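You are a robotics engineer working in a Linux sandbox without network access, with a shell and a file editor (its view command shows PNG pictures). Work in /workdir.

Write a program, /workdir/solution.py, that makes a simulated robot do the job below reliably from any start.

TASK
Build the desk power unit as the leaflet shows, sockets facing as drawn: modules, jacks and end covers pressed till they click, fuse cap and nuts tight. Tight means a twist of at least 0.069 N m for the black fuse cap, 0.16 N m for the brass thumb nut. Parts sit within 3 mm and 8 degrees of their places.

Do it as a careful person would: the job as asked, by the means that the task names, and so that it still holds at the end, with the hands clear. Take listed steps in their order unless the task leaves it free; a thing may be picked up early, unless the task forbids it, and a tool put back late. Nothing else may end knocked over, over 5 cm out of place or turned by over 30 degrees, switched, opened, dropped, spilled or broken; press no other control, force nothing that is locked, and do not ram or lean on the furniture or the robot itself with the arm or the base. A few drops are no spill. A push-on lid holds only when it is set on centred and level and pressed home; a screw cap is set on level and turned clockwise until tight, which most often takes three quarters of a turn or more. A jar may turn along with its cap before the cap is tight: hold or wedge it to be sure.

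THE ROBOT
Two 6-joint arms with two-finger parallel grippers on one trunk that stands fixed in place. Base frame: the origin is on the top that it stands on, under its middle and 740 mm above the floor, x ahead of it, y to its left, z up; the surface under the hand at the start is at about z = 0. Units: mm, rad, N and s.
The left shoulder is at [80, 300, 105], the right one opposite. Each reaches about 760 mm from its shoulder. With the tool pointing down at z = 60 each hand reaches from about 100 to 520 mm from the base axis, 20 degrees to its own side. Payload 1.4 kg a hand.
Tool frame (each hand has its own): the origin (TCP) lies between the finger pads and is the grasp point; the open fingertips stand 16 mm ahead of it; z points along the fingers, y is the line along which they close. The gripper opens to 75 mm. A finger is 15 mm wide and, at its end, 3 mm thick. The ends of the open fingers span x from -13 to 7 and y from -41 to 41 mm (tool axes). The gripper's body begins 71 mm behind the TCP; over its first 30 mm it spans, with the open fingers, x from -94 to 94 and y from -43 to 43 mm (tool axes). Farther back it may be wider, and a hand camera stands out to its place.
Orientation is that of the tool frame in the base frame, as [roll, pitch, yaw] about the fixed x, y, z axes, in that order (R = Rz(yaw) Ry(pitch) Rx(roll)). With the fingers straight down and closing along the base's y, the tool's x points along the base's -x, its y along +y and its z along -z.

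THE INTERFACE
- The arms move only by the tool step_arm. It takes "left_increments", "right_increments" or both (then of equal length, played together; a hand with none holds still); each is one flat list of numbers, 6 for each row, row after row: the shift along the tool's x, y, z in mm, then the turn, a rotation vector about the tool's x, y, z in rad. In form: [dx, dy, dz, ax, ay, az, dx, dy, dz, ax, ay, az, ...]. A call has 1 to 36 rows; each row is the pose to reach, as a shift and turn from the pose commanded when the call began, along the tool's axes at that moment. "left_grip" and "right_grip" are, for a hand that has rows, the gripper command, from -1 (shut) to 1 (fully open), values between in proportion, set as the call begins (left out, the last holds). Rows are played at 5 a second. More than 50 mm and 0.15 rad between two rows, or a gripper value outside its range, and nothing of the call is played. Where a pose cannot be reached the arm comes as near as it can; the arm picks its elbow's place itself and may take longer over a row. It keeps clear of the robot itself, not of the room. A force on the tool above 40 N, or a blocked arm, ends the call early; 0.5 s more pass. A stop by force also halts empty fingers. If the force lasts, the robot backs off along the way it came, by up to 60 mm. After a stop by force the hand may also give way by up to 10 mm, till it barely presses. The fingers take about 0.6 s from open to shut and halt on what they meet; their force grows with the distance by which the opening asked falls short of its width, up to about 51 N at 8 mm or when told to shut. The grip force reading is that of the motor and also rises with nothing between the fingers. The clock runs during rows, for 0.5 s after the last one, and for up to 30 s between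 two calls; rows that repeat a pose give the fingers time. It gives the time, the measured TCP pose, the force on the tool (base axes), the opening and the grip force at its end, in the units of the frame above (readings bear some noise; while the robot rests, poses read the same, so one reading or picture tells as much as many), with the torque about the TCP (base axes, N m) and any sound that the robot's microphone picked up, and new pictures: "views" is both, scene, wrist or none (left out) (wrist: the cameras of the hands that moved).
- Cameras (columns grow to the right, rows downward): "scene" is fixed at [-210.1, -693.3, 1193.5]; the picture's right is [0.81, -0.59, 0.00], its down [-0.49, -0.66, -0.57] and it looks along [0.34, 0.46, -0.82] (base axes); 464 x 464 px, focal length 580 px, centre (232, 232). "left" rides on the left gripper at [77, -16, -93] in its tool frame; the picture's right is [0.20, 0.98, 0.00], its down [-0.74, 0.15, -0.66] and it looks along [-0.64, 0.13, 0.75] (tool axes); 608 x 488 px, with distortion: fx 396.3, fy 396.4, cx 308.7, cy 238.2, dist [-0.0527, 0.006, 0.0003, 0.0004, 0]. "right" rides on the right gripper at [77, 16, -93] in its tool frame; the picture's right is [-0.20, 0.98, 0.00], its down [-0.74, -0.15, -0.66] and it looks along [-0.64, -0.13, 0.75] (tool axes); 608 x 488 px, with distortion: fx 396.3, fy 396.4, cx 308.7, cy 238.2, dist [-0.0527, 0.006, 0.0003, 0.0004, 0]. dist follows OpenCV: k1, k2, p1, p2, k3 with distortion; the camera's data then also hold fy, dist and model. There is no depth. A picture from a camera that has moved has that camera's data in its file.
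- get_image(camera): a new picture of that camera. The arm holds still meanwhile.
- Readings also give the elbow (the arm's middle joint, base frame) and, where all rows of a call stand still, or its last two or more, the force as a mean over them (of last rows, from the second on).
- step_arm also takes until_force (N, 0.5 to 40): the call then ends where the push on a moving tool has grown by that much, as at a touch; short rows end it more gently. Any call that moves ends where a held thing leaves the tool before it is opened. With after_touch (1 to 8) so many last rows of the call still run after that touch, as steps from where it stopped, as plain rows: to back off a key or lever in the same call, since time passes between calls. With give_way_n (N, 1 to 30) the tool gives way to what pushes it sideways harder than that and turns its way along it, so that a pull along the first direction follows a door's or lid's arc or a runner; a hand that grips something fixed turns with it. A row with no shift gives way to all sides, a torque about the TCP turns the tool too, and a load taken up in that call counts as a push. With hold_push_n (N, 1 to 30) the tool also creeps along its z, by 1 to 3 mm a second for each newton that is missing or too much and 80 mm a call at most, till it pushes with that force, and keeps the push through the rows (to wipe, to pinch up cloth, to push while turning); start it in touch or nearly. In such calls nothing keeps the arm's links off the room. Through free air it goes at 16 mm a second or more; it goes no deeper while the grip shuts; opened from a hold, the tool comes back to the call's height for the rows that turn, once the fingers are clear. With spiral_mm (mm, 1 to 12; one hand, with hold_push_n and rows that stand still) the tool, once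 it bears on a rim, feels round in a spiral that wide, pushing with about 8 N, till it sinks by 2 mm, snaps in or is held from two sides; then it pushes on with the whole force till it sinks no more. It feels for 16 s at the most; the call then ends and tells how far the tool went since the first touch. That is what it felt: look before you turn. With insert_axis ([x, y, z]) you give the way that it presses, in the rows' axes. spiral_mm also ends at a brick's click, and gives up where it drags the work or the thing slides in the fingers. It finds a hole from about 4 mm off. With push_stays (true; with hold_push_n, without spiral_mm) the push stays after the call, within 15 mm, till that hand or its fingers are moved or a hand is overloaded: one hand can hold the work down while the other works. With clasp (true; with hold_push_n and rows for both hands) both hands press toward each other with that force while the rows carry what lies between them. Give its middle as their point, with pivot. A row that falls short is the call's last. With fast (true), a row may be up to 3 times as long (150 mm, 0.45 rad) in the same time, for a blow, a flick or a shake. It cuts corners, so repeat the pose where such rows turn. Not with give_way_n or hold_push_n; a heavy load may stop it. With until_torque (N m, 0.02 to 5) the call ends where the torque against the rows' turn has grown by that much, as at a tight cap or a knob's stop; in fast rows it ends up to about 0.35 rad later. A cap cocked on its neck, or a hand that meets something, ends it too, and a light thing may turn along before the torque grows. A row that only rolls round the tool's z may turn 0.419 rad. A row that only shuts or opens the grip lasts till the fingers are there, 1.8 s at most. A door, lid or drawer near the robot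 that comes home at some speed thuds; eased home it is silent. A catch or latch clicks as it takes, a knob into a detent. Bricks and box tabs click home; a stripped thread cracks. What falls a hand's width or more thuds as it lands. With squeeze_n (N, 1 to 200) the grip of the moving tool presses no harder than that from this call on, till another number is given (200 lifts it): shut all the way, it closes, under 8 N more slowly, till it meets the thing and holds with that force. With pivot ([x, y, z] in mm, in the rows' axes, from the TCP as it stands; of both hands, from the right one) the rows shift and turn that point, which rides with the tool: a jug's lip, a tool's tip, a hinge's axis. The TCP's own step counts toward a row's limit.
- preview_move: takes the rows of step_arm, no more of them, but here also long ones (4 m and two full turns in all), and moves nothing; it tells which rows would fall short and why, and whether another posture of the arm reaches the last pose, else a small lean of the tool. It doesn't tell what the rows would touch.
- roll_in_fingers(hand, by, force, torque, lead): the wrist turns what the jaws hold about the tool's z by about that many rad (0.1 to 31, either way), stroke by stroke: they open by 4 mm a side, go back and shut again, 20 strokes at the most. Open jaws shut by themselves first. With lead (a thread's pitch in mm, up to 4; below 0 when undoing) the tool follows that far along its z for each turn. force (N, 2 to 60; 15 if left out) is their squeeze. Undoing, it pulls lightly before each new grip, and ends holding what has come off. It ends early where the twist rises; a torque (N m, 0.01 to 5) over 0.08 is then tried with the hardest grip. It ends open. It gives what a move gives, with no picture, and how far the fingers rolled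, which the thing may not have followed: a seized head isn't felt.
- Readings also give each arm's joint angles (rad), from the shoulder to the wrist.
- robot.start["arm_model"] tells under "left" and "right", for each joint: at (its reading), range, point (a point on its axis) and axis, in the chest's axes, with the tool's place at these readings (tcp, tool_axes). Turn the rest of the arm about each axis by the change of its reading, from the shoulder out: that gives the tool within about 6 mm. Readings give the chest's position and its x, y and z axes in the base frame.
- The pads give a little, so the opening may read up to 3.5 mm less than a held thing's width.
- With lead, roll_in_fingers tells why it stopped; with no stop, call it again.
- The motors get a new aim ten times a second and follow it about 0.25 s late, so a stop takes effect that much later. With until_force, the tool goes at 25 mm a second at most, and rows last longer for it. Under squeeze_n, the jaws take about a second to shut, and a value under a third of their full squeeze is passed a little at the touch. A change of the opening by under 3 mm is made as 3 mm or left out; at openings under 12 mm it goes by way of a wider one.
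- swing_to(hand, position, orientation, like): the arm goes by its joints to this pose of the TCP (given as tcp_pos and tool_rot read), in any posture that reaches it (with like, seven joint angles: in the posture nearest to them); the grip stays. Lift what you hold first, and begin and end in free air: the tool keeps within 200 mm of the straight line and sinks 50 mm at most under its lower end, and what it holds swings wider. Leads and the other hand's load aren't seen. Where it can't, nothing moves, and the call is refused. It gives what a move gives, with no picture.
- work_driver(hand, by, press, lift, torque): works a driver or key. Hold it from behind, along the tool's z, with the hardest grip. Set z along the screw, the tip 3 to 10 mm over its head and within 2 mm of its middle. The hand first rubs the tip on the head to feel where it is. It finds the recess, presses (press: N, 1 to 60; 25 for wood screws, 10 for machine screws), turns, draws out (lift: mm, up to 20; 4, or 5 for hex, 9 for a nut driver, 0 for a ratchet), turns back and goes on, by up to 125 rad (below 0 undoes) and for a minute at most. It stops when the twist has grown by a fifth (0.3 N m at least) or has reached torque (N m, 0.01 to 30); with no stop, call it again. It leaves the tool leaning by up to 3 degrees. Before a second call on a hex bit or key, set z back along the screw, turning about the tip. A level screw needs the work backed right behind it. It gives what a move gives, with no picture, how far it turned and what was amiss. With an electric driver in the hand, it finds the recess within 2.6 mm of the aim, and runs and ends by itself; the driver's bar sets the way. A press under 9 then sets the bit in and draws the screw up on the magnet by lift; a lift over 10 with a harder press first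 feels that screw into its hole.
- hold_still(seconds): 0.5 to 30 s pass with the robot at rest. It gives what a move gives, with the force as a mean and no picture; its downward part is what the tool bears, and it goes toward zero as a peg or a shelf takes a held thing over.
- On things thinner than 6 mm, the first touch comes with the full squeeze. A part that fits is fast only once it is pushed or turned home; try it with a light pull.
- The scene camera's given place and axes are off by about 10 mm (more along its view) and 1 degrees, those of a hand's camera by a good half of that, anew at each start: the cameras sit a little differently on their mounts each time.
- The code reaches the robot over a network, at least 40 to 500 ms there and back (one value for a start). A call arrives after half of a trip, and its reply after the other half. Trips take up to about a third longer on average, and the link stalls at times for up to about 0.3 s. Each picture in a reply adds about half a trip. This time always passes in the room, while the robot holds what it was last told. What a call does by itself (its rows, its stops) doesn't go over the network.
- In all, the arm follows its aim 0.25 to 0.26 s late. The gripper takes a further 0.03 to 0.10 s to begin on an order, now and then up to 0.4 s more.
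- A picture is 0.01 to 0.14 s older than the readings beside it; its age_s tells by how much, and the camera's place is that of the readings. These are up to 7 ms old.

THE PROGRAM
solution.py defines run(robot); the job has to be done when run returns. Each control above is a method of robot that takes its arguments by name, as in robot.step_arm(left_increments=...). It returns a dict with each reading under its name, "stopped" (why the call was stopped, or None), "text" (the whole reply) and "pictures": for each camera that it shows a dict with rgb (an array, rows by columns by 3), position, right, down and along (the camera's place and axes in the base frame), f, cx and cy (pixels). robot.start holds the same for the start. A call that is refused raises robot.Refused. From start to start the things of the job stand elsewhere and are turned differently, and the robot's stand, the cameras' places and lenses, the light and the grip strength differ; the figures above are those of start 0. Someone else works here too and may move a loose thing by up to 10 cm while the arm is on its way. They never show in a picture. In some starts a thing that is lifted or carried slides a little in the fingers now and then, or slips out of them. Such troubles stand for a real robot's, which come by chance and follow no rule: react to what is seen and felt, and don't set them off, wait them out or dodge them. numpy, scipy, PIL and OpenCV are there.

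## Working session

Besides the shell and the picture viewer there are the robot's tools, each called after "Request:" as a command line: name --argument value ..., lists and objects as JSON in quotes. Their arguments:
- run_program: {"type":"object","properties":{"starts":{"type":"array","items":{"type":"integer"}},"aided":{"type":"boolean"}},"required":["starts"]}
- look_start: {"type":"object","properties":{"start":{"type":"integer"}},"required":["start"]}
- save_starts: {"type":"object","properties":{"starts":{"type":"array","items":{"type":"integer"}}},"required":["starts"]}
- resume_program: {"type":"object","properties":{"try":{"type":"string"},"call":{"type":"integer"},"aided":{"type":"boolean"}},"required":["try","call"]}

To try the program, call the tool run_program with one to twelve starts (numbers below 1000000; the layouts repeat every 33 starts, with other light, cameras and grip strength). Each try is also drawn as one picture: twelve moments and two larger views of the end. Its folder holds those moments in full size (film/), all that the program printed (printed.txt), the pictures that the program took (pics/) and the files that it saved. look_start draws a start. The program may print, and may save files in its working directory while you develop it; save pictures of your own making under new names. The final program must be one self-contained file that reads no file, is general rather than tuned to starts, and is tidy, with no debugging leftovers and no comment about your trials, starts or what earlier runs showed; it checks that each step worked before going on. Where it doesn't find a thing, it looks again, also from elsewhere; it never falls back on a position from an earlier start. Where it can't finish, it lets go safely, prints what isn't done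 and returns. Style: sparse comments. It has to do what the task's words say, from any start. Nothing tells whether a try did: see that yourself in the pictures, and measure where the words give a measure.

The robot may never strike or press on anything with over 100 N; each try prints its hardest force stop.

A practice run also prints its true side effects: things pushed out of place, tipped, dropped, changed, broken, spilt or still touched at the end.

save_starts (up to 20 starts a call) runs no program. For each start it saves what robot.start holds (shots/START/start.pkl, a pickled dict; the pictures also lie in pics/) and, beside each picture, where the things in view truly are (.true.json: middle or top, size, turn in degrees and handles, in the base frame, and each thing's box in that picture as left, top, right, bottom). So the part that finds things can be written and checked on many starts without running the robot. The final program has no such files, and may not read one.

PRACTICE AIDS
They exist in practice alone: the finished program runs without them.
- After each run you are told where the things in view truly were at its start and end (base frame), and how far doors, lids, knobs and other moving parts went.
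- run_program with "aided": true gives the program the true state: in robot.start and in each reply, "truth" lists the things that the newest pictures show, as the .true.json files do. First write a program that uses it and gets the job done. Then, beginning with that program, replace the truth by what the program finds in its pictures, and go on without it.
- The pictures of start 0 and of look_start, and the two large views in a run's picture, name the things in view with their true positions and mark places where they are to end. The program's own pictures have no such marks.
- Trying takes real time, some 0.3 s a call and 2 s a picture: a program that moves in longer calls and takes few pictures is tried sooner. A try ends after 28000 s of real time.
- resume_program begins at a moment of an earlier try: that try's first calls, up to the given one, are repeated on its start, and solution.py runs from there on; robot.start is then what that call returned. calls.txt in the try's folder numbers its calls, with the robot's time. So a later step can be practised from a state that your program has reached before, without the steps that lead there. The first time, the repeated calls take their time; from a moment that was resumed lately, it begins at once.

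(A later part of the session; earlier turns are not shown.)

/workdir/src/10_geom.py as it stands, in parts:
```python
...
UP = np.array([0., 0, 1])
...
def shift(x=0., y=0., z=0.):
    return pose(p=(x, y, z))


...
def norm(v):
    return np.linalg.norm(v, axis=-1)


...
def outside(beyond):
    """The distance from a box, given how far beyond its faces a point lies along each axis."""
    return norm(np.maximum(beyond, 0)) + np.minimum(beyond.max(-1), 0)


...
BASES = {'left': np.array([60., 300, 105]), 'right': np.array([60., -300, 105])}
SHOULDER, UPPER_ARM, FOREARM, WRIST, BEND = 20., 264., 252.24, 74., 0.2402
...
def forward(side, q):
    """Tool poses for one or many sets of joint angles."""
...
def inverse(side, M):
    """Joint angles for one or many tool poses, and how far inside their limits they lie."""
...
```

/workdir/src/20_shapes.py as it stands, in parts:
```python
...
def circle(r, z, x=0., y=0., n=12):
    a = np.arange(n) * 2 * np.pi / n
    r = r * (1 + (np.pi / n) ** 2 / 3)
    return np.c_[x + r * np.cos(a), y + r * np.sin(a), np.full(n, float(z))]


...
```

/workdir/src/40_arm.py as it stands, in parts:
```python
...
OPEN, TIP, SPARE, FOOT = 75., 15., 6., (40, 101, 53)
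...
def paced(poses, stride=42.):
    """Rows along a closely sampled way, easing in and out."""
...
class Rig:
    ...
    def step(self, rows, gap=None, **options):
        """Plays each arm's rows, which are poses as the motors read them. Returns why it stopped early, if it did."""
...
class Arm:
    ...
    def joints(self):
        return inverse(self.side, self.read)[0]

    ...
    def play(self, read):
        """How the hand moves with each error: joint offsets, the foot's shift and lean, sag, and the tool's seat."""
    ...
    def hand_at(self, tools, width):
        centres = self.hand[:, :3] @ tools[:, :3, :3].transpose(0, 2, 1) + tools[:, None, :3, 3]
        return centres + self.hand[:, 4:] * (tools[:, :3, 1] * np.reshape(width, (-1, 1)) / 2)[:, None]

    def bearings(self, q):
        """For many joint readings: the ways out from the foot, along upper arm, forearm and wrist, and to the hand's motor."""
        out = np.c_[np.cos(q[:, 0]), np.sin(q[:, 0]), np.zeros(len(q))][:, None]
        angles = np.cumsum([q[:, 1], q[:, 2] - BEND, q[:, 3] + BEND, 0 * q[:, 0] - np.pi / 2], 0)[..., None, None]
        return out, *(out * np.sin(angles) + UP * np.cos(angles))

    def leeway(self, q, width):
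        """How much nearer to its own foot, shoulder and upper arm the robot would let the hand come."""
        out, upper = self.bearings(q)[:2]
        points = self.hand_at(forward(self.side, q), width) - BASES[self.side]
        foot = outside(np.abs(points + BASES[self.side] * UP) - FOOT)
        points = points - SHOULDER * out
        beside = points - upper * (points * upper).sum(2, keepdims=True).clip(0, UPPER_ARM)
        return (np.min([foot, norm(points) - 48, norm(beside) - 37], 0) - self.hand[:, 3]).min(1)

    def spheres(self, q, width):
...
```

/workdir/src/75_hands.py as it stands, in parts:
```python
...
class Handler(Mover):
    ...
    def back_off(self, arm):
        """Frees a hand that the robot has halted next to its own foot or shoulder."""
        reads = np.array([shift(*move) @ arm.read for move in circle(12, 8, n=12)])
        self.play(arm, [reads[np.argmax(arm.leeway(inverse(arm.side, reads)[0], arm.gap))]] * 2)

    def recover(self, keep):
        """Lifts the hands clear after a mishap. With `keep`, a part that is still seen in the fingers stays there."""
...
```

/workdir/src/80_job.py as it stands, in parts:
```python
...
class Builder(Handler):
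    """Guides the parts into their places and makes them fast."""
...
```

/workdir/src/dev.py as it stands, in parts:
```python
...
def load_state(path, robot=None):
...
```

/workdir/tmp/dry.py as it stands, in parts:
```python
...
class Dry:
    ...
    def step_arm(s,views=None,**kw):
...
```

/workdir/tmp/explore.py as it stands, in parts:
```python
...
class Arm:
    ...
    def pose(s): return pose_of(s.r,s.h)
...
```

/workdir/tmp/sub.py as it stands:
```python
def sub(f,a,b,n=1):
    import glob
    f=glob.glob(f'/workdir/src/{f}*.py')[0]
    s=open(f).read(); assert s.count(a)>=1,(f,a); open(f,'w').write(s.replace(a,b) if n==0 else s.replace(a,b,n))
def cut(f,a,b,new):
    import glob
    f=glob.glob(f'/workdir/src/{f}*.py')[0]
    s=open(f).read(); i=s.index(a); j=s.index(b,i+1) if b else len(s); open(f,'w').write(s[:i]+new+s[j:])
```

```bash
cd /workdir/tmp && cat > q3.py <<'E'
exec(open('/workdir/tmp/lib.py').read())
b=load_state(sorted(glob.glob('/workdir/runs/052_start560/ck_*.pkl'))[0])
L,R=b.rig.arms
print(L.side)
read=pose(Rotation.from_euler('xyz',[-3.12,0.831,1.084]).as_matrix(),[42.5,-159.2,74.5])
def lee(points,radii,side,upper):
    p=points-BASES[side]
    foot=outside(np.abs(p+BASES[side]*UP)-FOOT)
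    p=p-SHOULDER*np.array([1,0,0.])
    bes=p-upper*(p*upper).sum(-1,keepdims=True).clip(0,UPPER_ARM)
    return [(np.round((d-radii).min(),1),L.hand[np.argmin(d-radii),:3].round().tolist()) for d in (foot,norm(p)-48,norm(bes)-37)]
for mv in (0,0,0),(0,-9,0),(0,0,-15),(0,0,-42):
    pts=L.hand_at((shift(*mv)@read)[None],37)[0]
    print(mv,lee(pts,L.hand[:,3],'right',np.array([-0.063,0,1.])))
reads=np.array([shift(*m)@read for m in circle(12,8,n=12)])
print(circle(12,8,n=12)[np.argmax(L.leeway(inverse('left',reads)[0],37))])
E
QUIET=1 python3 q3.py; grep -h "robot's body" ../runs/05*/trace.txt ../runs/04[6-9]*/trace.txt 2>/dev/null | cut -c1-260 | head -8
```

```text
left
(0, 0, 0) [(np.float64(20.0), [-2.0, 9.0, 15.0]), (np.float64(58.9), [-62.0, 17.0, -24.0]), (np.float64(55.6), [-94.0, 27.0, -49.0])]
(0, -9, 0) [(np.float64(13.4), [7.0, 9.0, 15.0]), (np.float64(50.4), [-62.0, 17.0, -24.0]), (np.float64(46.6), [-94.0, 27.0, -49.0])]
(0, 0, -15) [(np.float64(11.1), [-11.0, 9.0, 15.0]), (np.float64(55.5), [-77.0, 23.0, -36.0]), (np.float64(55.6), [-94.0, 27.0, -49.0])]
(0, 0, -42) [(np.float64(7.9), [-25.0, 10.0, 4.0]), (np.float64(49.3), [-94.0, 27.0, -49.0]), (np.float64(55.7), [-94.0, 27.0, -49.0])]
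[ -0.   -12.27   8.  ]
   [49] right hand out of reach, approached as far as the arm can: row 30 (row 30: the arm would meet the robot's body; short by 5.0 mm and 0.0 rad)
   [443] right hand out of reach, approached as far as the arm can: row 5 (row 5: the arm would meet the robot's body; short by 10.0 mm and 0.0 rad)
   [454] right hand out of reach, approached as far as the arm can: row 5 (row 5: the arm would meet the robot's body; short by 4.0 mm and 0.0 rad)
   [47] right hand out of reach, approached as far as the arm can: row 1 (row 1: the arm would meet the robot's body; short by 4.0 mm and 0.0 rad)
   [53] right hand out of reach, approached as far as the arm can: row 2 (row 2: the arm would meet the robot's body; short by 10.0 mm and 0.0 rad)
   [59] right hand out of reach, approached as far as the arm can: row 2 (row 2: the arm would meet the robot's body; short by 10.0 mm and 0.0 rad)
   [265] left hand out of reach, approached as far as the arm can: row 1 (row 1: the arm would meet the robot's body; short by 5.0 mm and 0.0 rad)
   [487] left hand out of reach, approached as far as the arm can: row 15 (row 15: the arm would meet the robot's body; short by 12.0 mm and 0.122 rad)
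```

```bash
cd /workdir/tmp && python3 - <<'E'
exec(open('sub.py').read())
sub('40','''        """How much nearer to its own foot, shoulder and upper arm the robot would let the hand come."""
        out, upper = self.bearings(q)[:2]
        points = self.hand_at(forward(self.side, q), width) - BASES[self.side]
        foot = outside(np.abs(points + BASES[self.side] * UP) - FOOT)
        points = points - SHOULDER * out
        beside = points - upper * (points * upper).sum(2, keepdims=True).clip(0, UPPER_ARM)
        return (np.min([foot, norm(points) - 48, norm(beside) - 37], 0) - self.hand[:, 3]).min(1)
''','''        """How much nearer to the arms' feet, shoulders and upper arms the robot would let the hand come."""
        out, upper = self.bearings(q)[:2]
        hand = self.hand_at(forward(self.side, q), width)
        own, other = (hand - BASES[self.side] * (1, s, 0) for s in (1, -1))
        points = hand - BASES[self.side] - SHOULDER * out
        beside = points - upper * (points * upper).sum(2, keepdims=True).clip(0, UPPER_ARM)
        return (np.min([outside(np.abs(own) - FOOT), norm(points) - 48, norm(beside) - 37,
                        outside(np.abs(other) - FOOT) - 15, norm(other[..., :2]) - 90], 0) - self.hand[:, 3]).min(1)
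''')
sub('75','''        """Frees a hand that the robot has halted next to its own foot or shoulder."""
        reads = np.array([shift(*move) @ arm.read for move in circle(12, 8, n=12)])
        self.play(arm, [reads[np.argmax(arm.leeway(inverse(arm.side, reads)[0], arm.gap))]] * 2)
''','''        """Frees a hand that the robot has halted next to a foot or shoulder, trying the most promising ways first."""
        reads = np.array([shift(*move) @ arm.read for move in circle(12, 8, n=12)])
        for read in reads[np.argsort(-arm.leeway(inverse(arm.side, reads)[0], arm.gap))[::2]]:
            if not self.rig.step({arm: [read] * 2}):
                return
''')
E
cat >> q3.py <<'E'
for mv in (0,0,0),(0,-9,0),(0,0,-15),(0,0,-42):
    r=(shift(*mv)@read)[None]; print(mv,L.leeway(inverse('left',r)[0],37), (norm((L.hand_at(r,37)[0]-BASES['right'])[:,:2])-L.hand[:,3]).min())
E
QUIET=1 python3 q3.py | tail -5
cat > ../src/x18.py <<'E'


class Fake:
    def __init__(s, robot):
        s.start = robot.step_arm(left_increments=[0] * 6, right_increments=[0] * 6, views='wrist')
        s.step_arm, s.Refused, s.n = robot.step_arm, robot.Refused, 0


def run(robot):
    b = Builder(Fake(robot)); arm = b.rig.arms[0]
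    def say(tag): print(tag, arm.read[:3, 3].round(1), arm.leeway(arm.joints[None], arm.gap).round(1), [l[:200] for l in b.rig.reply['text'].split('\n') if 'reach' in l])
    for move in (0, 0, -42), (0, -30, -10):
        try:
            b.play(arm, paced([arm.command, shift(*move) @ arm.command], 10))
        except Failed as e:
            print(e)
        say('moved')
        b.recover(keep=False)
        say('recovered')
E
cd .. && ./mk x18
```

```text
[ 0.   12.27  8.  ]
(0, 0, 0) [3.03] 93.02799806435733
(0, -9, 0) [-5.91] 84.08993393488076
(0, 0, -15) [-3.91] 93.02799806435733
(0, 0, -42) [-7.1] 93.02799806435733
```

Request:
resume_program --try "054_start567" --call 492

```text
start 567: the program ran to its end; ended at 1475 s after 8 calls; force stops 0; side effects: none; picture: runs/056_start567/film.png
truly, at the start (base frame, mm): cartridge fuse middle [359.0, -367.0, 21.0], turned -116.0 degrees; fascia frame middle [342.0, 26.0, 9.0], turned 87.0 degrees; black switch module middle [425.0, 160.0, 11.0], turned 95.0 degrees; yellow fuse module middle [431.0, 425.0, 11.0], turned 156.0 degrees; white socket module middle [199.0, 436.0, 20.0], turned -96.0 degrees; white socket module middle [197.0, 295.0, 20.0], turned -88.0 degrees; white socket module middle [272.0, 291.0, 20.0], turned -97.0 degrees; red socket module middle [140.0, 68.0, 20.0], turned 46.0 degrees; grey charger module middle [307.0, 511.0, 11.0], turned 60.0 degrees; black data module middle [213.0, -333.0, 20.0], turned 18.0 degrees; blue number module middle [97.0, -27.0, 11.0], turned -166.0 degrees; blue data jack middle [439.0, -126.0, 7.0], turned 12.0 degrees; green data jack middle [371.0, -238.0, 7.0], turned 53.0 degrees; orange data jack middle [378.0,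 -290.0, 7.0], turned 121.0 degrees; purple data jack middle [477.0, -448.0, 7.0], turned -42.0 degrees; black fuse cap middle [355.0, -503.0, 10.0], turned -150.0 degrees
truly, at the end (base frame, mm): fascia frame middle [234.0, -1.0, 37.0], turned 90.0 degrees; white socket module middle [234.0, 20.0, 26.0], turned -90.0 degrees; red socket module middle [234.0, -25.0, 26.0], turned -90.0 degrees; blue number module middle [234.0, -171.0, 26.0], turned -89.0 degrees; brass thumb nut middle [51.0, -161.0, 7.0], turned -78.0 degrees; black end cover middle [453.0, 277.0, 9.0], turned 60.0 degrees; brass thumb nut middle [585.0, -281.0, 7.0], turned -92.0 degrees; black end cover middle [396.0, 522.0, 9.0], turned -161.0 degrees; drilled wooden block middle [360.0, -368.0, 8.0], turned -116.0 degrees; power unit housing middle [234.0, -2.0, 27.0], turned -90.0 degrees; green plug middle [260.0, -648.0, 6.0], turned -90.0 degrees; green plug middle [260.0, -682.0, 6.0], turned -90.0 degrees; green patch lead middle [138.0, -665.0, 3.0]; power unit leaflet middle [574.0, -9.0, 133.0], turned -88.0 degrees; red plug middle [260.0, -721.0, 6.0], turned -90.0 degrees
the left hand fell short
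moved [  42.  -160.3   60.3] [-4.6] ["left hand out of reach, approached as far as the arm can: row 3 (row 3: the arm would meet the robot's body; short by 10.0 mm and 0.0 rad)"]
  0 glide [  41.  -150.5  100.3] miss [-1.  -1.3 -1.9] [-0.1  0.1 -0.1] F [0.1, 0.3, -1.2]
recovered [  41.  -150.5  100.3] [12.] []
moved [  41.9 -179.    91.5] [-16.4] []
  0 glide [  43.  -178.4  104. ] miss [ 0.6  0.1 -0.1] [-0. -0. -0.] F [0.2, 0.1, -1.3]
recovered [  43.  -178.4  104. ] [-15.5] []
```

```bash
cd /workdir/tmp && python3 - <<'E'
exec(open('sub.py').read())
sub('40','norm(other[..., :2]) - 90]','norm(other[..., :2]) - 65]')
E
cd .. && ./mk && cp solution.py bak/solution_057.py && tar czf bak/src_057.tgz src && ./mk x7
```

```text
(no output)
```

Request:
run_program --starts '[567,563,570,571,573,574,575,576,577,578,579,580]'

```text
start 567: the program ran to its end; ended at 2376 s after 781 calls; force stops 0; side effects: none; picture: runs/057_start567/film.png
truly, at the start (base frame, mm): cartridge fuse middle [359.0, -367.0, 21.0], turned -116.0 degrees; fascia frame middle [342.0, 26.0, 9.0], turned 87.0 degrees; black switch module middle [425.0, 160.0, 11.0], turned 95.0 degrees; yellow fuse module middle [431.0, 425.0, 11.0], turned 156.0 degrees; white socket module middle [199.0, 436.0, 20.0], turned -96.0 degrees; white socket module middle [197.0, 295.0, 20.0], turned -88.0 degrees; white socket module middle [272.0, 291.0, 20.0], turned -97.0 degrees; red socket module middle [140.0, 68.0, 20.0], turned 46.0 degrees; grey charger module middle [307.0, 511.0, 11.0], turned 60.0 degrees; black data module middle [213.0, -333.0, 20.0], turned 18.0 degrees; blue number module middle [97.0, -27.0, 11.0], turned -166.0 degrees; blue data jack middle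 [439.0, -126.0, 7.0], turned 12.0 degrees; green data jack middle [371.0, -238.0, 7.0], turned 53.0 degrees; orange data jack middle [378.0, -290.0, 7.0], turned 121.0 degrees; purple data jack middle [477.0, -448.0, 7.0], turned -42.0 degrees; black fuse cap middle [355.0, -503.0, 10.0], turned -150.0 degrees
truly, at the end (base frame, mm): fascia frame middle [233.0, -2.0, 37.0], turned 90.0 degrees; white socket module middle [233.0, 65.0, 26.0], turned -90.0 degrees; white socket module middle [233.0, 20.0, 26.0], turned -90.0 degrees; white socket module middle [233.0, 110.0, 26.0], turned -90.0 degrees; red socket module middle [233.0, -25.0, 26.0], turned -90.0 degrees; blue number module middle [233.0, -171.0, 26.0], turned -90.0 degrees; black fuse cap middle [233.0, 144.0, 56.0], turned -115.0 degrees; brass thumb nut middle [233.0, 195.0, 52.0], turned -70.0 degrees; black end cover middle [233.0, -225.0, 26.0], turned 90.0 degrees; brass thumb nut middle [233.0, -200.0, 52.0], turned -165.0 degrees; black end cover middle [233.0, 221.0, 26.0], turned -90.0 degrees; drilled wooden block middle [360.0, -368.0, 8.0], turned -116.0 degrees; power unit housing middle [233.0, -2.0, 27.0], turned -90.0 degrees; green patch lead middle [138.0, -665.0, 3.0]; power unit leaflet middle [574.0, -9.0, 133.0], turned -88.0 degrees

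start 563: the program ran to its end; ended at 2329 s after 758 calls; force stops 0; side effects: none; picture: runs/057_start563/film.png
truly, at the start (base frame, mm): cartridge fuse middle [444.0, -178.0, 21.0], turned -97.0 degrees; fascia frame middle [368.0, 42.0, 9.0], turned -91.0 degrees; black switch module middle [568.0, 368.0, 11.0], turned -107.0 degrees; yellow fuse module middle [154.0, 289.0, 23.0], turned -70.0 degrees; white socket module middle [184.0, 432.0, 20.0], turned -93.0 degrees; white socket module middle [392.0, 343.0, 20.0], turned -93.0 degrees; white socket module middle [337.0, 410.0, 20.0], turned -111.0 degrees; red socket module middle [474.0, 222.0, 20.0], turned -64.0 degrees; grey charger module middle [413.0, 581.0, 11.0], turned 148.0 degrees; black data module middle [618.0, -379.0, 20.0], turned 155.0 degrees; blue number module middle [376.0, -267.0, 11.0], turned -87.0 degrees; blue data jack middle [262.0, -390.0, 7.0], turned 108.0 degrees; green data jack middle [284.0, -293.0, 7.0], turned 112.0 degrees; orange data jack middle [518.0, -207.0, 7.0], turned 38.0 degrees; purple data jack middle [354.0, -423.0, 7.0], turned 96.0 degrees; black fuse cap middle [444.0, -343.0, 10.0], turned -98.0 degrees
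truly, at the end (base frame, mm): fascia frame middle [283.0, 49.0, 37.0], turned -90.0 degrees; black switch module middle [282.0, 217.0, 28.0], turned 90.0 degrees; yellow fuse module middle [283.0, 194.0, 29.0], turned -90.0 degrees; white socket module middle [283.0, 160.0, 26.0], turned -90.0 degrees; white socket module middle [283.0, 115.0, 26.0], turned -90.0 degrees; black data module middle [283.0, -64.0, 26.0], turned -90.0 degrees; blue number module middle [283.0, -121.0, 26.0], turned -89.0 degrees; black fuse cap middle [283.0, 194.0, 56.0], turned -64.0 degrees; brass thumb nut middle [284.0, -150.0, 52.0], turned -161.0 degrees; black end cover middle [284.0, -175.0, 26.0], turned 91.0 degrees; brass thumb nut middle [282.0, 245.0, 52.0], turned 132.0 degrees; black end cover middle [282.0, 271.0, 26.0], turned -90.0 degrees; drilled wooden block middle [444.0, -178.0, 8.0], turned -97.0 degrees; power unit housing middle [283.0, 48.0, 27.0], turned -90.0 degrees; green plug middle [310.0, -598.0, 6.0], turned -90.0 degrees; green patch lead middle [188.0, -615.0, 3.0]

start 570: the program ran to its end; ended at 2048 s after 781 calls; force stops 0; side effects: none; picture: runs/057_start570/film.png
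truly, at the start (base frame, mm): fascia frame middle [292.0, 78.0, 9.0], turned -95.0 degrees; black switch module middle [395.0, 267.0, 11.0], turned -21.0 degrees; white socket module middle [124.0, 570.0, 20.0], turned -96.0 degrees; white socket module middle [484.0, 365.0, 20.0], turned -22.0 degrees; white socket module middle [273.0, 347.0, 20.0], turned -104.0 degrees; red socket module middle [365.0, 376.0, 20.0], turned -75.0 degrees; grey charger module middle [393.0, 591.0, 11.0], turned -20.0 degrees; black data module middle [304.0, -411.0, 20.0], turned -134.0 degrees; blue data jack middle [373.0, -251.0, 7.0], turned -13.0 degrees; green data jack middle [70.0, -62.0, 7.0], turned -157.0 degrees; orange data jack middle [-31.0, -120.0, 7.0], turned -162.0 degrees; purple data jack middle [147.0, -344.0, 7.0], turned 136.0 degrees; brass thumb nut middle [379.0, 115.0, 7.0], turned 141.0 degrees; black end cover middle [400.0, 434.0, 20.0], turned -96.0 degrees; black end cover middle [363.0, 518.0, 20.0], turned -112.0 degrees; drilled wooden block middle [309.0, -264.0, 8.0], turned -72.0 degrees
truly, at the end (base frame, mm): fascia frame middle [181.0, 99.0, 37.0], turned -89.0 degrees; black switch module middle [179.0, 267.0, 28.0], turned -89.0 degrees; yellow fuse module middle [179.0, 245.0, 29.0], turned 90.0 degrees; white socket module middle [179.0, 211.0, 26.0], turned -89.0 degrees; white socket module middle [181.0, 121.0, 26.0], turned -89.0 degrees; white socket module middle [180.0, 166.0, 26.0], turned -90.0 degrees; red socket module middle [181.0, 76.0, 26.0], turned -90.0 degrees; grey charger module middle [182.0, 42.0, 26.0], turned 90.0 degrees; black data module middle [182.0, -15.0, 26.0], turned -89.0 degrees; blue number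 module middle [183.0, -70.0, 26.0], turned -89.0 degrees; blue data jack middle [182.0, 17.0, 42.0], turned -89.0 degrees; green data jack middle [182.0, -4.0, 42.0], turned 91.0 degrees; orange data jack middle [182.0, -25.0, 42.0], turned 90.0 degrees; purple data jack middle [183.0, -46.0, 42.0], turned -89.0 degrees; black fuse cap middle [179.0, 245.0, 56.0], turned -113.0 degrees; brass thumb nut middle [178.0, 296.0, 52.0], turned 8.0 degrees

start 571: the program ran to its end; ended at 1939 s after 719 calls; force stops 0; side effects: none; picture: runs/057_start571/film.png
truly, at the start (base frame, mm): cartridge fuse middle [359.0, -317.0, 21.0], turned -101.0 degrees; fascia frame middle [382.0, 54.0, 9.0], turned -89.0 degrees; black switch module middle [479.0, 281.0, 11.0], turned 66.0 degrees; yellow fuse module middle [340.0, 432.0, 23.0], turned -78.0 degrees; white socket module middle [190.0, 348.0, 20.0], turned -100.0 degrees; white socket module middle [421.0, 352.0, 20.0], turned -76.0 degrees; white socket module middle [349.0, 373.0, 20.0], turned -81.0 degrees; red socket module middle [475.0, 56.0, 20.0], turned 23.0 degrees; grey charger module middle [576.0, 517.0, 11.0], turned 111.0 degrees; black data module middle [167.0, -304.0, 20.0], turned 141.0 degrees; blue number module middle [555.0, -258.0, 11.0], turned 22.0 degrees; blue data jack middle [296.0, -271.0, 7.0], turned 114.0 degrees; green data jack middle [214.0, -35.0, 7.0], turned 120.0 degrees; orange data jack middle [370.0, -207.0, 7.0], turned -51.0 degrees; purple data jack middle [404.0, -391.0, 7.0], turned -57.0 degrees; black fuse cap middle [446.0, -214.0, 10.0], turned 6.0 degrees
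truly, at the end (base frame, mm): fascia frame middle [284.0, 47.0, 37.0], turned -90.0 degrees; black switch module middle [284.0, 217.0, 28.0], turned 90.0 degrees; yellow fuse module middle [284.0, 194.0, 29.0], turned 88.0 degrees; white socket module middle [284.0, 70.0, 26.0], turned -90.0 degrees; white socket module middle [284.0, 115.0, 26.0], turned -91.0 degrees; white socket module middle [284.0, 160.0, 26.0], turned -91.0 degrees; red socket module middle [284.0, 25.0, 26.0], turned -91.0 degrees; grey charger module middle [284.0, -8.0, 26.0], turned 89.0 degrees; black data module middle [284.0, -65.0, 26.0], turned -90.0 degrees; blue number module middle [284.0, -121.0, 26.0], turned -89.0 degrees; blue data jack middle [284.0, -34.0, 42.0], turned -91.0 degrees; green data jack middle [284.0, -55.0, 42.0], turned 88.0 degrees; black fuse cap middle [284.0, 194.0, 56.0], turned 10.0 degrees; brass thumb nut middle [284.0, -150.0, 52.0], turned 6.0 degrees; black end cover middle [284.0, -175.0, 26.0], turned 90.0 degrees; brass thumb nut middle [284.0, 245.0, 52.0], turned -59.0 degrees

start 573: the program ran to its end; ended at 2182 s after 798 calls; force stops 0; side effects: none; picture: runs/057_start573/film.png
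truly, at the start (base frame, mm): cartridge fuse middle [463.0, -393.0, 21.0], turned -56.0 degrees; fascia frame middle [372.0, -49.0, 9.0], turned -87.0 degrees; black switch module middle [468.0, 119.0, 11.0], turned -16.0 degrees; yellow fuse module middle [229.0, 236.0, 23.0], turned -109.0 degrees; white socket module middle [214.0, 423.0, 20.0], turned -107.0 degrees; white socket module middle [345.0, 223.0, 20.0], turned -100.0 degrees; white socket module middle [328.0, 301.0, 20.0], turned -77.0 degrees; red socket module middle [444.0, 236.0, 20.0], turned -49.0 degrees; grey charger module middle [296.0, 415.0, 20.0], turned -79.0 degrees; black data module middle [196.0, -528.0, 20.0], turned -115.0 degrees; blue number module middle [137.0, -186.0, 11.0], turned -72.0 degrees; blue data jack middle [260.0, -443.0, 7.0], turned 139.0 degrees; green data jack middle [463.0, -238.0, 7.0], turned -141.0 degrees; orange data jack middle [530.0, -294.0, 7.0], turned -104.0 degrees; purple data jack middle [165.0, -290.0, 7.0], turned -9.0 degrees; black fuse cap middle [433.0, -492.0, 10.0], turned 176.0 degrees
truly, at the end (base frame, mm): fascia frame middle [284.0, -51.0, 37.0], turned -90.0 degrees; black switch module middle [284.0, 117.0, 28.0], turned 89.0 degrees; yellow fuse module middle [284.0, 94.0, 29.0], turned -91.0 degrees; white socket module middle [284.0, 16.0, 26.0], turned -90.0 degrees; white socket module middle [284.0, 61.0, 26.0], turned -90.0 degrees; white socket module middle [284.0, -29.0, 26.0], turned -91.0 degrees; red socket module middle [284.0, -74.0, 26.0], turned -90.0 degrees; grey charger module middle [284.0, -108.0, 26.0], turned -90.0 degrees; black data module middle [284.0, -165.0, 26.0], turned -90.0 degrees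; blue number module middle [284.0, -221.0, 26.0], turned -91.0 degrees; blue data jack middle [284.0, -133.0, 42.0], turned -92.0 degrees; green data jack middle [284.0, -154.0, 42.0], turned -91.0 degrees; orange data jack middle [284.0, -175.0, 42.0], turned 91.0 degrees; purple data jack middle [284.0, -196.0, 42.0], turned 90.0 degrees; black fuse cap middle [284.0, 94.0, 56.0], turned -124.0 degrees; brass thumb nut middle [284.0, -249.0, 52.0], turned 42.0 degrees

start 574: the program ran to its end; ended at 2266 s after 806 calls; force stops 0; side effects: none; picture: runs/057_start574/film.png
truly, at the start (base frame, mm): cartridge fuse middle [502.0, -371.0, 21.0], turned -97.0 degrees; fascia frame middle [189.0, 35.0, 9.0], turned -92.0 degrees; black switch module middle [417.0, -50.0, 11.0], turned -154.0 degrees; yellow fuse module middle [190.0, 358.0, 11.0], turned 68.0 degrees; white socket module middle [302.0, 399.0, 20.0], turned -104.0 degrees; white socket module middle [327.0, 240.0, 20.0], turned -57.0 degrees; white socket module middle [288.0, 320.0, 20.0], turned -99.0 degrees; red socket module middle [458.0, 229.0, 20.0], turned -2.0 degrees; grey charger module middle [380.0, 388.0, 11.0], turned -2.0 degrees; black data module middle [429.0, -236.0, 20.0], turned 63.0 degrees; blue number module middle [467.0, -524.0, 11.0], turned 24.0 degrees; blue data jack middle [174.0, -368.0, 7.0], turned -17.0 degrees; green data jack middle [195.0, -210.0, 7.0], turned -144.0 degrees; orange data jack middle [392.0, -331.0, 7.0], turned -99.0 degrees; purple data jack middle [354.0, -509.0, 7.0], turned -76.0 degrees; black fuse cap middle [231.0, -439.0, 10.0], turned -56.0 degrees
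truly, at the end (base frame, mm): fascia frame middle [283.0, -52.0, 37.0], turned -90.0 degrees; black switch module middle [282.0, 117.0, 28.0], turned -90.0 degrees; yellow fuse module middle [282.0, 94.0, 29.0], turned -91.0 degrees; white socket module middle [282.0, 61.0, 26.0], turned -90.0 degrees; white socket module middle [283.0, 16.0, 26.0], turned -90.0 degrees; white socket module middle [283.0, -29.0, 26.0], turned -90.0 degrees; red socket module middle [283.0, -74.0, 26.0], turned -90.0 degrees; grey charger module middle [283.0, -108.0, 26.0], turned -89.0 degrees; black data module middle [283.0, -164.0, 26.0], turned -90.0 degrees; blue number module middle [283.0, -221.0, 26.0], turned -90.0 degrees; blue data jack middle [283.0, -133.0, 42.0], turned 88.0 degrees; green data jack middle [283.0, -154.0, 42.0], turned -90.0 degrees; orange data jack middle [283.0, -175.0, 42.0], turned 91.0 degrees; purple data jack middle [283.0, -196.0, 42.0], turned 89.0 degrees; black fuse cap middle [282.0, 94.0, 56.0], turned 49.0 degrees; brass thumb nut middle [284.0, -249.0, 52.0], turned 72.0 degrees

start 575: the program ran to its end; ended at 2174 s after 721 calls; force stops 0; side effects: none; picture: runs/057_start575/film.png
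truly, at the start (base frame, mm): fascia frame middle [385.0, -210.0, 9.0], turned -92.0 degrees; black switch module middle [453.0, 94.0, 11.0], turned 77.0 degrees; yellow fuse module middle [198.0, 95.0, 23.0], turned -59.0 degrees; white socket module middle [184.0, 167.0, 20.0], turned -119.0 degrees; white socket module middle [340.0, 133.0, 20.0], turned -149.0 degrees; white socket module middle [261.0, 271.0, 20.0], turned -87.0 degrees; red socket module middle [465.0, -188.0, 20.0], turned -81.0 degrees; grey charger module middle [330.0, 238.0, 11.0], turned -101.0 degrees; black data module middle [180.0, -243.0, 20.0], turned 110.0 degrees; blue number module middle [271.0, -468.0, 11.0], turned 131.0 degrees; blue data jack middle [650.0, -448.0, 7.0], turned 53.0 degrees; green data jack middle [458.0, -296.0, 7.0], turned -127.0 degrees; orange data jack middle [149.0, -486.0, 7.0], turned -106.0 degrees; purple data jack middle [200.0, -490.0, 7.0], turned -42.0 degrees; black fuse cap middle [306.0, -591.0, 10.0], turned -140.0 degrees; brass thumb nut middle [107.0, -505.0, 7.0], turned 172.0 degrees
truly, at the end (base frame, mm): fascia frame middle [284.0, -153.0, 37.0], turned -90.0 degrees; white socket module middle [284.0, -129.0, 26.0], turned -89.0 degrees; red socket module middle [284.0, -174.0, 26.0], turned -89.0 degrees; grey charger module middle [284.0, -208.0, 26.0], turned 90.0 degrees; black data module middle [284.0, -264.0, 26.0], turned -90.0 degrees; blue number module middle [283.0, -321.0, 26.0], turned -91.0 degrees; blue data jack middle [284.0, -232.0, 42.0], turned -89.0 degrees; green data jack middle [284.0, -253.0, 42.0], turned 88.0 degrees; orange data jack middle [284.0, -274.0, 42.0], turned 88.0 degrees; purple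 data jack middle [284.0, -295.0, 42.0], turned 91.0 degrees; brass thumb nut middle [284.0, -349.0, 52.0], turned 95.0 degrees; black end cover middle [284.0, 71.0, 26.0], turned 89.0 degrees; black end cover middle [283.0, -375.0, 26.0], turned -90.0 degrees; power unit housing middle [284.0, -152.0, 27.0], turned -90.0 degrees; drilled wooden block middle [510.0, -439.0, 8.0], turned -103.0 degrees; power unit leaflet middle [618.0, -172.0, 133.0], turned -89.0 degrees

start 576: the program ran to its end; ended at 2441 s after 798 calls; force stops 0; side effects: none; picture: runs/057_start576/film.png
truly, at the start (base frame, mm): cartridge fuse middle [394.0, -322.0, 21.0], turned -93.0 degrees; fascia frame middle [369.0, 75.0, 9.0], turned -90.0 degrees; black switch module middle [472.0, 192.0, 11.0], turned 15.0 degrees; yellow fuse module middle [162.0, 370.0, 23.0], turned -60.0 degrees; white socket module middle [288.0, 336.0, 20.0], turned -87.0 degrees; white socket module middle [262.0, 486.0, 20.0], turned -122.0 degrees; red socket module middle [547.0, 335.0, 20.0], turned 105.0 degrees; grey charger module middle [361.0, 445.0, 20.0], turned -68.0 degrees; black data module middle [210.0, -250.0, 20.0], turned 33.0 degrees; blue number module middle [208.0, -453.0, 11.0], turned 99.0 degrees; blue data jack middle [377.0, -178.0, 7.0], turned 174.0 degrees; green data jack middle [452.0, -206.0, 7.0], turned 113.0 degrees; purple data jack middle [523.0, -402.0, 7.0], turned -179.0 degrees; black fuse cap middle [221.0, -338.0, 10.0], turned 138.0 degrees; brass thumb nut middle [64.0, -66.0, 7.0], turned 93.0 degrees; black end cover middle [524.0, 406.0, 9.0], turned -75.0 degrees
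truly, at the end (base frame, mm): fascia frame middle [283.0, 48.0, 37.0], turned -90.0 degrees; black switch module middle [283.0, 217.0, 28.0], turned 89.0 degrees; yellow fuse module middle [283.0, 194.0, 29.0], turned -90.0 degrees; white socket module middle [283.0, 70.0, 26.0], turned -90.0 degrees; white socket module middle [283.0, 160.0, 26.0], turned -91.0 degrees; white socket module middle [283.0, 115.0, 26.0], turned -90.0 degrees; red socket module middle [283.0, 25.0, 26.0], turned -91.0 degrees; grey charger module middle [283.0, -8.0, 26.0], turned -90.0 degrees; black data module middle [283.0, -65.0, 26.0], turned -90.0 degrees; blue number module middle [284.0, -121.0, 26.0], turned -89.0 degrees; blue data jack middle [283.0, -33.0, 42.0], turned -90.0 degrees; green data jack middle [283.0, -54.0, 42.0], turned -90.0 degrees; orange data jack middle [283.0, -75.0, 42.0], turned 89.0 degrees; purple data jack middle [284.0, -96.0, 42.0], turned -90.0 degrees; black fuse cap middle [283.0, 194.0, 56.0], turned -61.0 degrees; brass thumb nut middle [283.0, 245.0, 52.0], turned -155.0 degrees

start 577: the program ran to its end; ended at 2057 s after 676 calls; force stops 0; side effects: none; picture: runs/057_start577/film.png
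truly, at the start (base frame, mm): cartridge fuse middle [421.0, -139.0, 21.0], turned -92.0 degrees; fascia frame middle [394.0, 136.0, 9.0], turned -89.0 degrees; black switch module middle [525.0, 477.0, 11.0], turned -15.0 degrees; yellow fuse module middle [189.0, 437.0, 23.0], turned -97.0 degrees; white socket module middle [130.0, 533.0, 20.0], turned -125.0 degrees; white socket module middle [255.0, 435.0, 20.0], turned 178.0 degrees; white socket module middle [343.0, 511.0, 20.0], turned -95.0 degrees; red socket module middle [331.0, 429.0, 20.0], turned -62.0 degrees; grey charger module middle [303.0, 641.0, 20.0], turned -108.0 degrees; black data module middle [503.0, -332.0, 20.0], turned 66.0 degrees; blue number module middle [362.0, -309.0, 11.0], turned -153.0 degrees; blue data jack middle [158.0, 119.0, 7.0], turned -72.0 degrees; green data jack middle [282.0, -132.0, 7.0], turned 27.0 degrees; orange data jack middle [97.0, 23.0, 7.0], turned -132.0 degrees; purple data jack middle [336.0, 135.0, 7.0], turned 176.0 degrees; brass thumb nut middle [462.0, 124.0, 7.0], turned -80.0 degrees
truly, at the end (base frame, mm): fascia frame middle [282.0, 149.0, 37.0], turned -90.0 degrees; black switch module middle [283.0, 317.0, 28.0], turned 89.0 degrees; yellow fuse module middle [283.0, 295.0, 29.0], turned 89.0 degrees; white socket module middle [283.0, 171.0, 26.0], turned -91.0 degrees; white socket module middle [283.0, 261.0, 26.0], turned -90.0 degrees; white socket module middle [283.0, 216.0, 26.0], turned -91.0 degrees; red socket module middle [282.0, 126.0, 26.0], turned -90.0 degrees; grey charger module middle [282.0, 92.0, 26.0], turned -91.0 degrees; black data module middle [282.0, 36.0, 26.0], turned -90.0 degrees; blue number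 module middle [282.0, -20.0, 26.0], turned -90.0 degrees; blue data jack middle [282.0, 67.0, 42.0], turned 89.0 degrees; green data jack middle [282.0, 46.0, 42.0], turned 90.0 degrees; orange data jack middle [282.0, 25.0, 42.0], turned 91.0 degrees; purple data jack middle [282.0, 4.0, 42.0], turned 90.0 degrees; black fuse cap middle [283.0, 295.0, 56.0], turned -150.0 degrees; brass thumb nut middle [283.0, 346.0, 52.0], turned 160.0 degrees

start 578: the program ran to its end; ended at 2168 s after 789 calls; force stops 0; side effects: none; picture: runs/057_start578/film.png
truly, at the start (base frame, mm): cartridge fuse middle [484.0, -204.0, 21.0], turned -87.0 degrees; fascia frame middle [426.0, 57.0, 9.0], turned -87.0 degrees; black switch module middle [189.0, 293.0, 11.0], turned -160.0 degrees; yellow fuse module middle [189.0, 364.0, 23.0], turned -114.0 degrees; white socket module middle [246.0, 461.0, 20.0], turned -118.0 degrees; white socket module middle [362.0, 346.0, 20.0], turned -83.0 degrees; white socket module middle [359.0, 441.0, 20.0], turned -82.0 degrees; red socket module middle [473.0, 330.0, 20.0], turned -85.0 degrees; grey charger module middle [456.0, 474.0, 20.0], turned -97.0 degrees; black data module middle [516.0, -352.0, 20.0], turned 26.0 degrees; blue number module middle [395.0, -440.0, 11.0], turned -172.0 degrees; blue data jack middle [74.0, -139.0, 7.0], turned 49.0 degrees; green data jack middle [430.0, -238.0, 7.0], turned -151.0 degrees; orange data jack middle [327.0, -306.0, 7.0], turned 172.0 degrees; black fuse cap middle [235.0, -277.0, 10.0], turned -139.0 degrees; brass thumb nut middle [302.0, -219.0, 7.0], turned -129.0 degrees
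truly, at the end (base frame, mm): fascia frame middle [283.0, 49.0, 37.0], turned -90.0 degrees; black switch module middle [283.0, 217.0, 28.0], turned 90.0 degrees; yellow fuse module middle [283.0, 194.0, 29.0], turned 89.0 degrees; white socket module middle [283.0, 115.0, 26.0], turned -91.0 degrees; white socket module middle [283.0, 160.0, 26.0], turned -90.0 degrees; black data module middle [284.0, -65.0, 26.0], turned -90.0 degrees; blue number module middle [284.0, -121.0, 26.0], turned -89.0 degrees; green data jack middle [284.0, -55.0, 42.0], turned 90.0 degrees; orange data jack middle [284.0, -76.0, 42.0], turned -90.0 degrees; purple data jack middle [284.0, -97.0, 42.0], turned -91.0 degrees; black fuse cap middle [283.0, 194.0, 56.0], turned -127.0 degrees; brass thumb nut middle [283.0, 245.0, 52.0], turned -52.0 degrees; black end cover middle [284.0, -175.0, 26.0], turned 90.0 degrees; brass thumb nut middle [284.0, -150.0, 52.0], turned -14.0 degrees; black end cover middle [283.0, 271.0, 26.0], turned -90.0 degrees; drilled wooden block middle [485.0, -203.0, 8.0], turned -87.0 degrees

start 579: the program ran to its end; ended at 2146 s after 748 calls; force stops 0; side effects: none; picture: runs/057_start579/film.png
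truly, at the start (base frame, mm): cartridge fuse middle [459.0, -430.0, 21.0], turned -95.0 degrees; fascia frame middle [403.0, -148.0, 9.0], turned -87.0 degrees; black switch module middle [128.0, -15.0, 11.0], turned 117.0 degrees; yellow fuse module middle [287.0, 195.0, 23.0], turned -93.0 degrees; white socket module middle [253.0, 265.0, 20.0], turned -61.0 degrees; white socket module middle [235.0, 139.0, 20.0], turned -85.0 degrees; red socket module middle [493.0, -54.0, 20.0], turned 13.0 degrees; grey charger module middle [275.0, 385.0, 11.0], turned -50.0 degrees; black data module middle [232.0, -471.0, 20.0], turned -96.0 degrees; blue number module middle [601.0, -425.0, 11.0], turned 92.0 degrees; blue data jack middle [82.0, -467.0, 7.0], turned 97.0 degrees; green data jack middle [144.0, -454.0, 7.0], turned 8.0 degrees; orange data jack middle [488.0, -330.0, 7.0], turned -130.0 degrees; purple data jack middle [120.0, -363.0, 7.0], turned -144.0 degrees; black fuse cap middle [364.0, -504.0, 10.0], turned -101.0 degrees; brass thumb nut middle [551.0, -609.0, 7.0], turned -26.0 degrees
truly, at the end (base frame, mm): fascia frame middle [284.0, -151.0, 37.0], turned -90.0 degrees; black switch module middle [284.0, 17.0, 28.0], turned -91.0 degrees; yellow fuse module middle [284.0, -5.0, 29.0], turned 90.0 degrees; white socket module middle [284.0, -84.0, 26.0], turned -90.0 degrees; white socket module middle [284.0, -129.0, 26.0], turned -90.0 degrees; white socket module middle [284.0, -39.0, 26.0], turned -90.0 degrees; red socket module middle [284.0, -174.0, 26.0], turned -90.0 degrees; grey charger module middle [283.0, -208.0, 26.0], turned 90.0 degrees; black data module middle [283.0, -263.0, 26.0], turned -90.0 degrees; blue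 number module middle [283.0, -320.0, 26.0], turned -90.0 degrees; blue data jack middle [283.0, -232.0, 42.0], turned -90.0 degrees; green data jack middle [283.0, -253.0, 42.0], turned 90.0 degrees; orange data jack middle [283.0, -274.0, 42.0], turned 90.0 degrees; purple data jack middle [283.0, -295.0, 42.0], turned 88.0 degrees; black fuse cap middle [284.0, -5.0, 56.0], turned 158.0 degrees; brass thumb nut middle [283.0, -349.0, 52.0], turned -23.0 degrees

start 580: the program ran to its end; ended at 2236 s after 827 calls; force stops 0; side effects: none; picture: runs/057_start580/film.png
truly, at the start (base frame, mm): cartridge fuse middle [442.0, -303.0, 21.0], turned -120.0 degrees; fascia frame middle [368.0, -134.0, 9.0], turned -90.0 degrees; black switch module middle [176.0, 37.0, 11.0], turned -175.0 degrees; yellow fuse module middle [270.0, 248.0, 23.0], turned -121.0 degrees; white socket module middle [240.0, 330.0, 20.0], turned -95.0 degrees; white socket module middle [322.0, 180.0, 20.0], turned -119.0 degrees; white socket module middle [353.0, 277.0, 20.0], turned -104.0 degrees; red socket module middle [438.0, 174.0, 20.0], turned 22.0 degrees; grey charger module middle [475.0, 419.0, 11.0], turned -41.0 degrees; black data module middle [244.0, -466.0, 20.0], turned -72.0 degrees; blue number module middle [344.0, -498.0, 11.0], turned -59.0 degrees; blue data jack middle [337.0, -424.0, 7.0], turned -23.0 degrees; green data jack middle [486.0, -82.0, 7.0], turned 85.0 degrees; orange data jack middle [340.0, -644.0, 7.0], turned 113.0 degrees; purple data jack middle [476.0, -176.0, 7.0], turned -120.0 degrees; black fuse cap middle [468.0, -461.0, 10.0], turned 119.0 degrees
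truly, at the end (base frame, mm): fascia frame middle [284.0, -102.0, 37.0], turned -90.0 degrees; black switch module middle [284.0, 67.0, 28.0], turned 90.0 degrees; yellow fuse module middle [284.0, 45.0, 29.0], turned -91.0 degrees; white socket module middle [284.0, -34.0, 26.0], turned -90.0 degrees; white socket module middle [284.0, 11.0, 26.0], turned -91.0 degrees; white socket module middle [284.0, -79.0, 26.0], turned -90.0 degrees; red socket module middle [284.0, -124.0, 26.0], turned -90.0 degrees; grey charger module middle [284.0, -158.0, 26.0], turned -90.0 degrees; black data module middle [283.0, -214.0, 26.0], turned -90.0 degrees; blue number module middle [283.0, -270.0, 26.0], turned -91.0 degrees; blue data jack middle [283.0, -182.0, 42.0], turned -90.0 degrees; green data jack middle [283.0, -203.0, 42.0], turned 90.0 degrees; orange data jack middle [283.0, -224.0, 42.0], turned 90.0 degrees; purple data jack middle [283.0, -245.0, 42.0], turned 90.0 degrees; black fuse cap middle [284.0, 45.0, 56.0], turned 57.0 degrees; brass thumb nut middle [283.0, -299.0, 52.0], turned -162.0 degrees
```

```bash
cd /workdir && ./mk && for d in runs/057_*; do echo "$d: $(tail -1 $d/trace.txt)"; awk '/#### STEP/{s=$3" "$4" "$5} /trying again|looking from|GIVING|DRAG|Traceback|REFUSED/{print "    step " s ": " substr($0,1,130)}' $d/trace.txt; done; cat tmp/ends.py; cat tmp/s.sh
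```

```text
runs/057_start563: END built 20 t=2328.4
runs/057_start567: END built 20 t=2375.9
runs/057_start570: END built 20 t=2048.2
    step 18 end cover: trying again: the left hand fell short
runs/057_start571: END built 20 t=1939.0
runs/057_start573: END built 20 t=2182.2
    step 7 data module: trying again: the data module does not go in
runs/057_start574: END built 20 t=2265.4
runs/057_start575: END built 20 t=2173.4
runs/057_start576: END built 20 t=2441.2
    step 9 blue jack: trying again: stopped in row 7 (left hand): the held thing left the tool; the commanded pose is now the measured one
runs/057_start577: END built 20 t=2057.1
runs/057_start578: END built 20 t=2168.3
    step 15 fascia frame: trying again: the fascia frame does not go in
runs/057_start579: END built 20 t=2146.1
    step 5 red socket: trying again: stopped in row 7 (right hand): the held thing left the tool; the commanded pose is now the measured one
    step 12 purple jack: trying again: the right hand fell short
    step 12 purple jack:  DRAG purple jack [ 119. -362.    7.]
    step 12 purple jack: trying again: the right hand fell short
runs/057_start580: END built 20 t=2235.6
    step 8 number module: trying again: stopped in row 10 (right hand): the held thing left the tool; the commanded pose is now the measured one
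import sys,glob,cv2,numpy as np
ims=[]
for d in sorted(glob.glob(f'runs/{sys.argv[1]}*')):
    for side in('left','right'):
        f=sorted(glob.glob(f'{d}/pics/*_{side}.png'),key=lambda p:int(p.split('/')[-1].split('_')[0]))[-1]
        im=cv2.imread(f);im=np.clip(im*(200/np.percentile(im,95)),0,255).astype(np.uint8)
        im=cv2.resize(im,None,fx=.55,fy=.55,interpolation=cv2.INTER_AREA)
        cv2.putText(im,d.split('start')[1]+' '+f.split('/')[-1][:-4],(3,14),0,.5,(0,255,255),1);ims.append(im)
while len(ims)%4: ims.append(ims[0]*0)
cv2.imwrite('tmp/m.png',np.vstack([np.hstack(ims[i:i+4]) for i in range(0,len(ims),4)]))
#!/bin/bash
# tmp/s.sh run step [pattern] [lines]
sed -n "/^#### STEP $2 /,/^#### STEP $(($2+1)) /p" /workdir/runs/$1/trace.txt | grep -E "${3:-take|put|sight|HEIGHT|twist|heard|hold_push|trying|inspect|REVISE}" | sed 's/slack.*unit/unit/; s/ M \[.*//; s/insert_axis.*moved/moved/; s/  */ /g' | cut -c1-${5:-130} | head -${4:-50}
```

```bash
cd /workdir && cmp solution.py bak/solution_057.py && echo "clean build in place" && grep -c "pickle\|Tap(" solution.py; tmp/s.sh 057_start570 18 "take|put|reach|trying|travel|inspect" 24 210; echo; tmp/s.sh 057_start579 12 "take|put|reach|trying|DRAG|inspect" 30 210
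```

```text
clean build in place
0
 take end cover at [365. 519. 19.] up 1.0 left tilt 0 w 18 cost 3.6 via [[220.0, 480.0]]
 719 travel r [ 260. -299. 120.] miss [-0.1 0.5 -0.5]
 720 travel l [364. 518. 75.] miss [-0.9 -0.5 0.8]
 720 inspect end cover True [-0. 0.02 0. 0. 0. 0. ] end cover 0.85
 put [220. 480. 0.] up 1.0 tipped 0 tilt -1
 725 travel l [222. 479. 73.] miss [ 1.7 -0.4 0.8]
 take end cover at [220. 480. 19.] up 1.0 left tilt 22 w 58 cost 2.5 via []
 729 travel l [219. 485. 74.] miss [-0.7 -0.4 -0.2]
 729 inspect end cover True [-0. 0. 0. 0. 0. -0.01] end cover 1.23
 733 travel l [180. 331. 94.] miss [-0.5 0. 1.3]
 [744] left hand out of reach, approached as far as the arm can: row 1 (row 1: the arm would meet the robot's body; short by 4.0 mm and 0.0 rad)
trying again: the left hand fell short
 748 travel l [179. 319. 81.] miss [ 0.6 -1.8 1.2]

 take purple jack at [ 119. -362. 7.] up 0.0 right tilt 30 w 17 cost 5.1 via [[152.0, -553.0], [160.0, -540.0]]
 382 inspect purple jack True [ 0. 0.03 -0. 0.14 0. -0. ] purple jack 1.2
 [383] right hand out of reach, approached as far as the arm can: row 5 (row 5: the arm would meet the robot's body; short by 6.0 mm and 0.0 rad)
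trying again: the right hand fell short
 take purple jack at [ 119. -362. 7.] up 0.0 right tilt 30 w 17 cost 6.0 via [[152.0, -553.0], [160.0, -540.0]]
 390 inspect purple jack True [ 0. -0.01 0. -0.03 0. 0. ] purple jack 1.2
 [391] right hand out of reach, approached as far as the arm can: row 5 (row 5: the arm would meet the robot's body; short by 8.0 mm and 0.0 rad)
 DRAG purple jack [ 119. -362. 7.]
trying again: the right hand fell short
 take purple jack at [ 136. -338. 7.] up 0.0 right tilt 22 w 31 cost 3.8 via [[152.0, -553.0], [160.0, -540.0]]
 401 inspect purple jack True [ 0. 0. -0. -0.01 0. 0. ] purple jack 1.26
 put [ 152. -553. 7.] up 0.0 tipped 0 tilt 22
 take purple jack at [ 159. -540. 7.] up 0.0 right tilt -45 w 17 cost 1.9 via [[160.0, -540.0]]
 409 inspect purple jack True [ 0. -0.02 0. -0.03 0. 0. ] purple jack 0.86
 put [ 160. -540. 0.] up 1.0 tipped 8 tilt 37
 take purple jack at [ 159. -540. 16.] up 1.0 right tilt 0 w 17 cost 0.2 via []
 417 inspect purple jack True [-0. -0. 0. 0. 0. -0.03] purple jack 1.28
```

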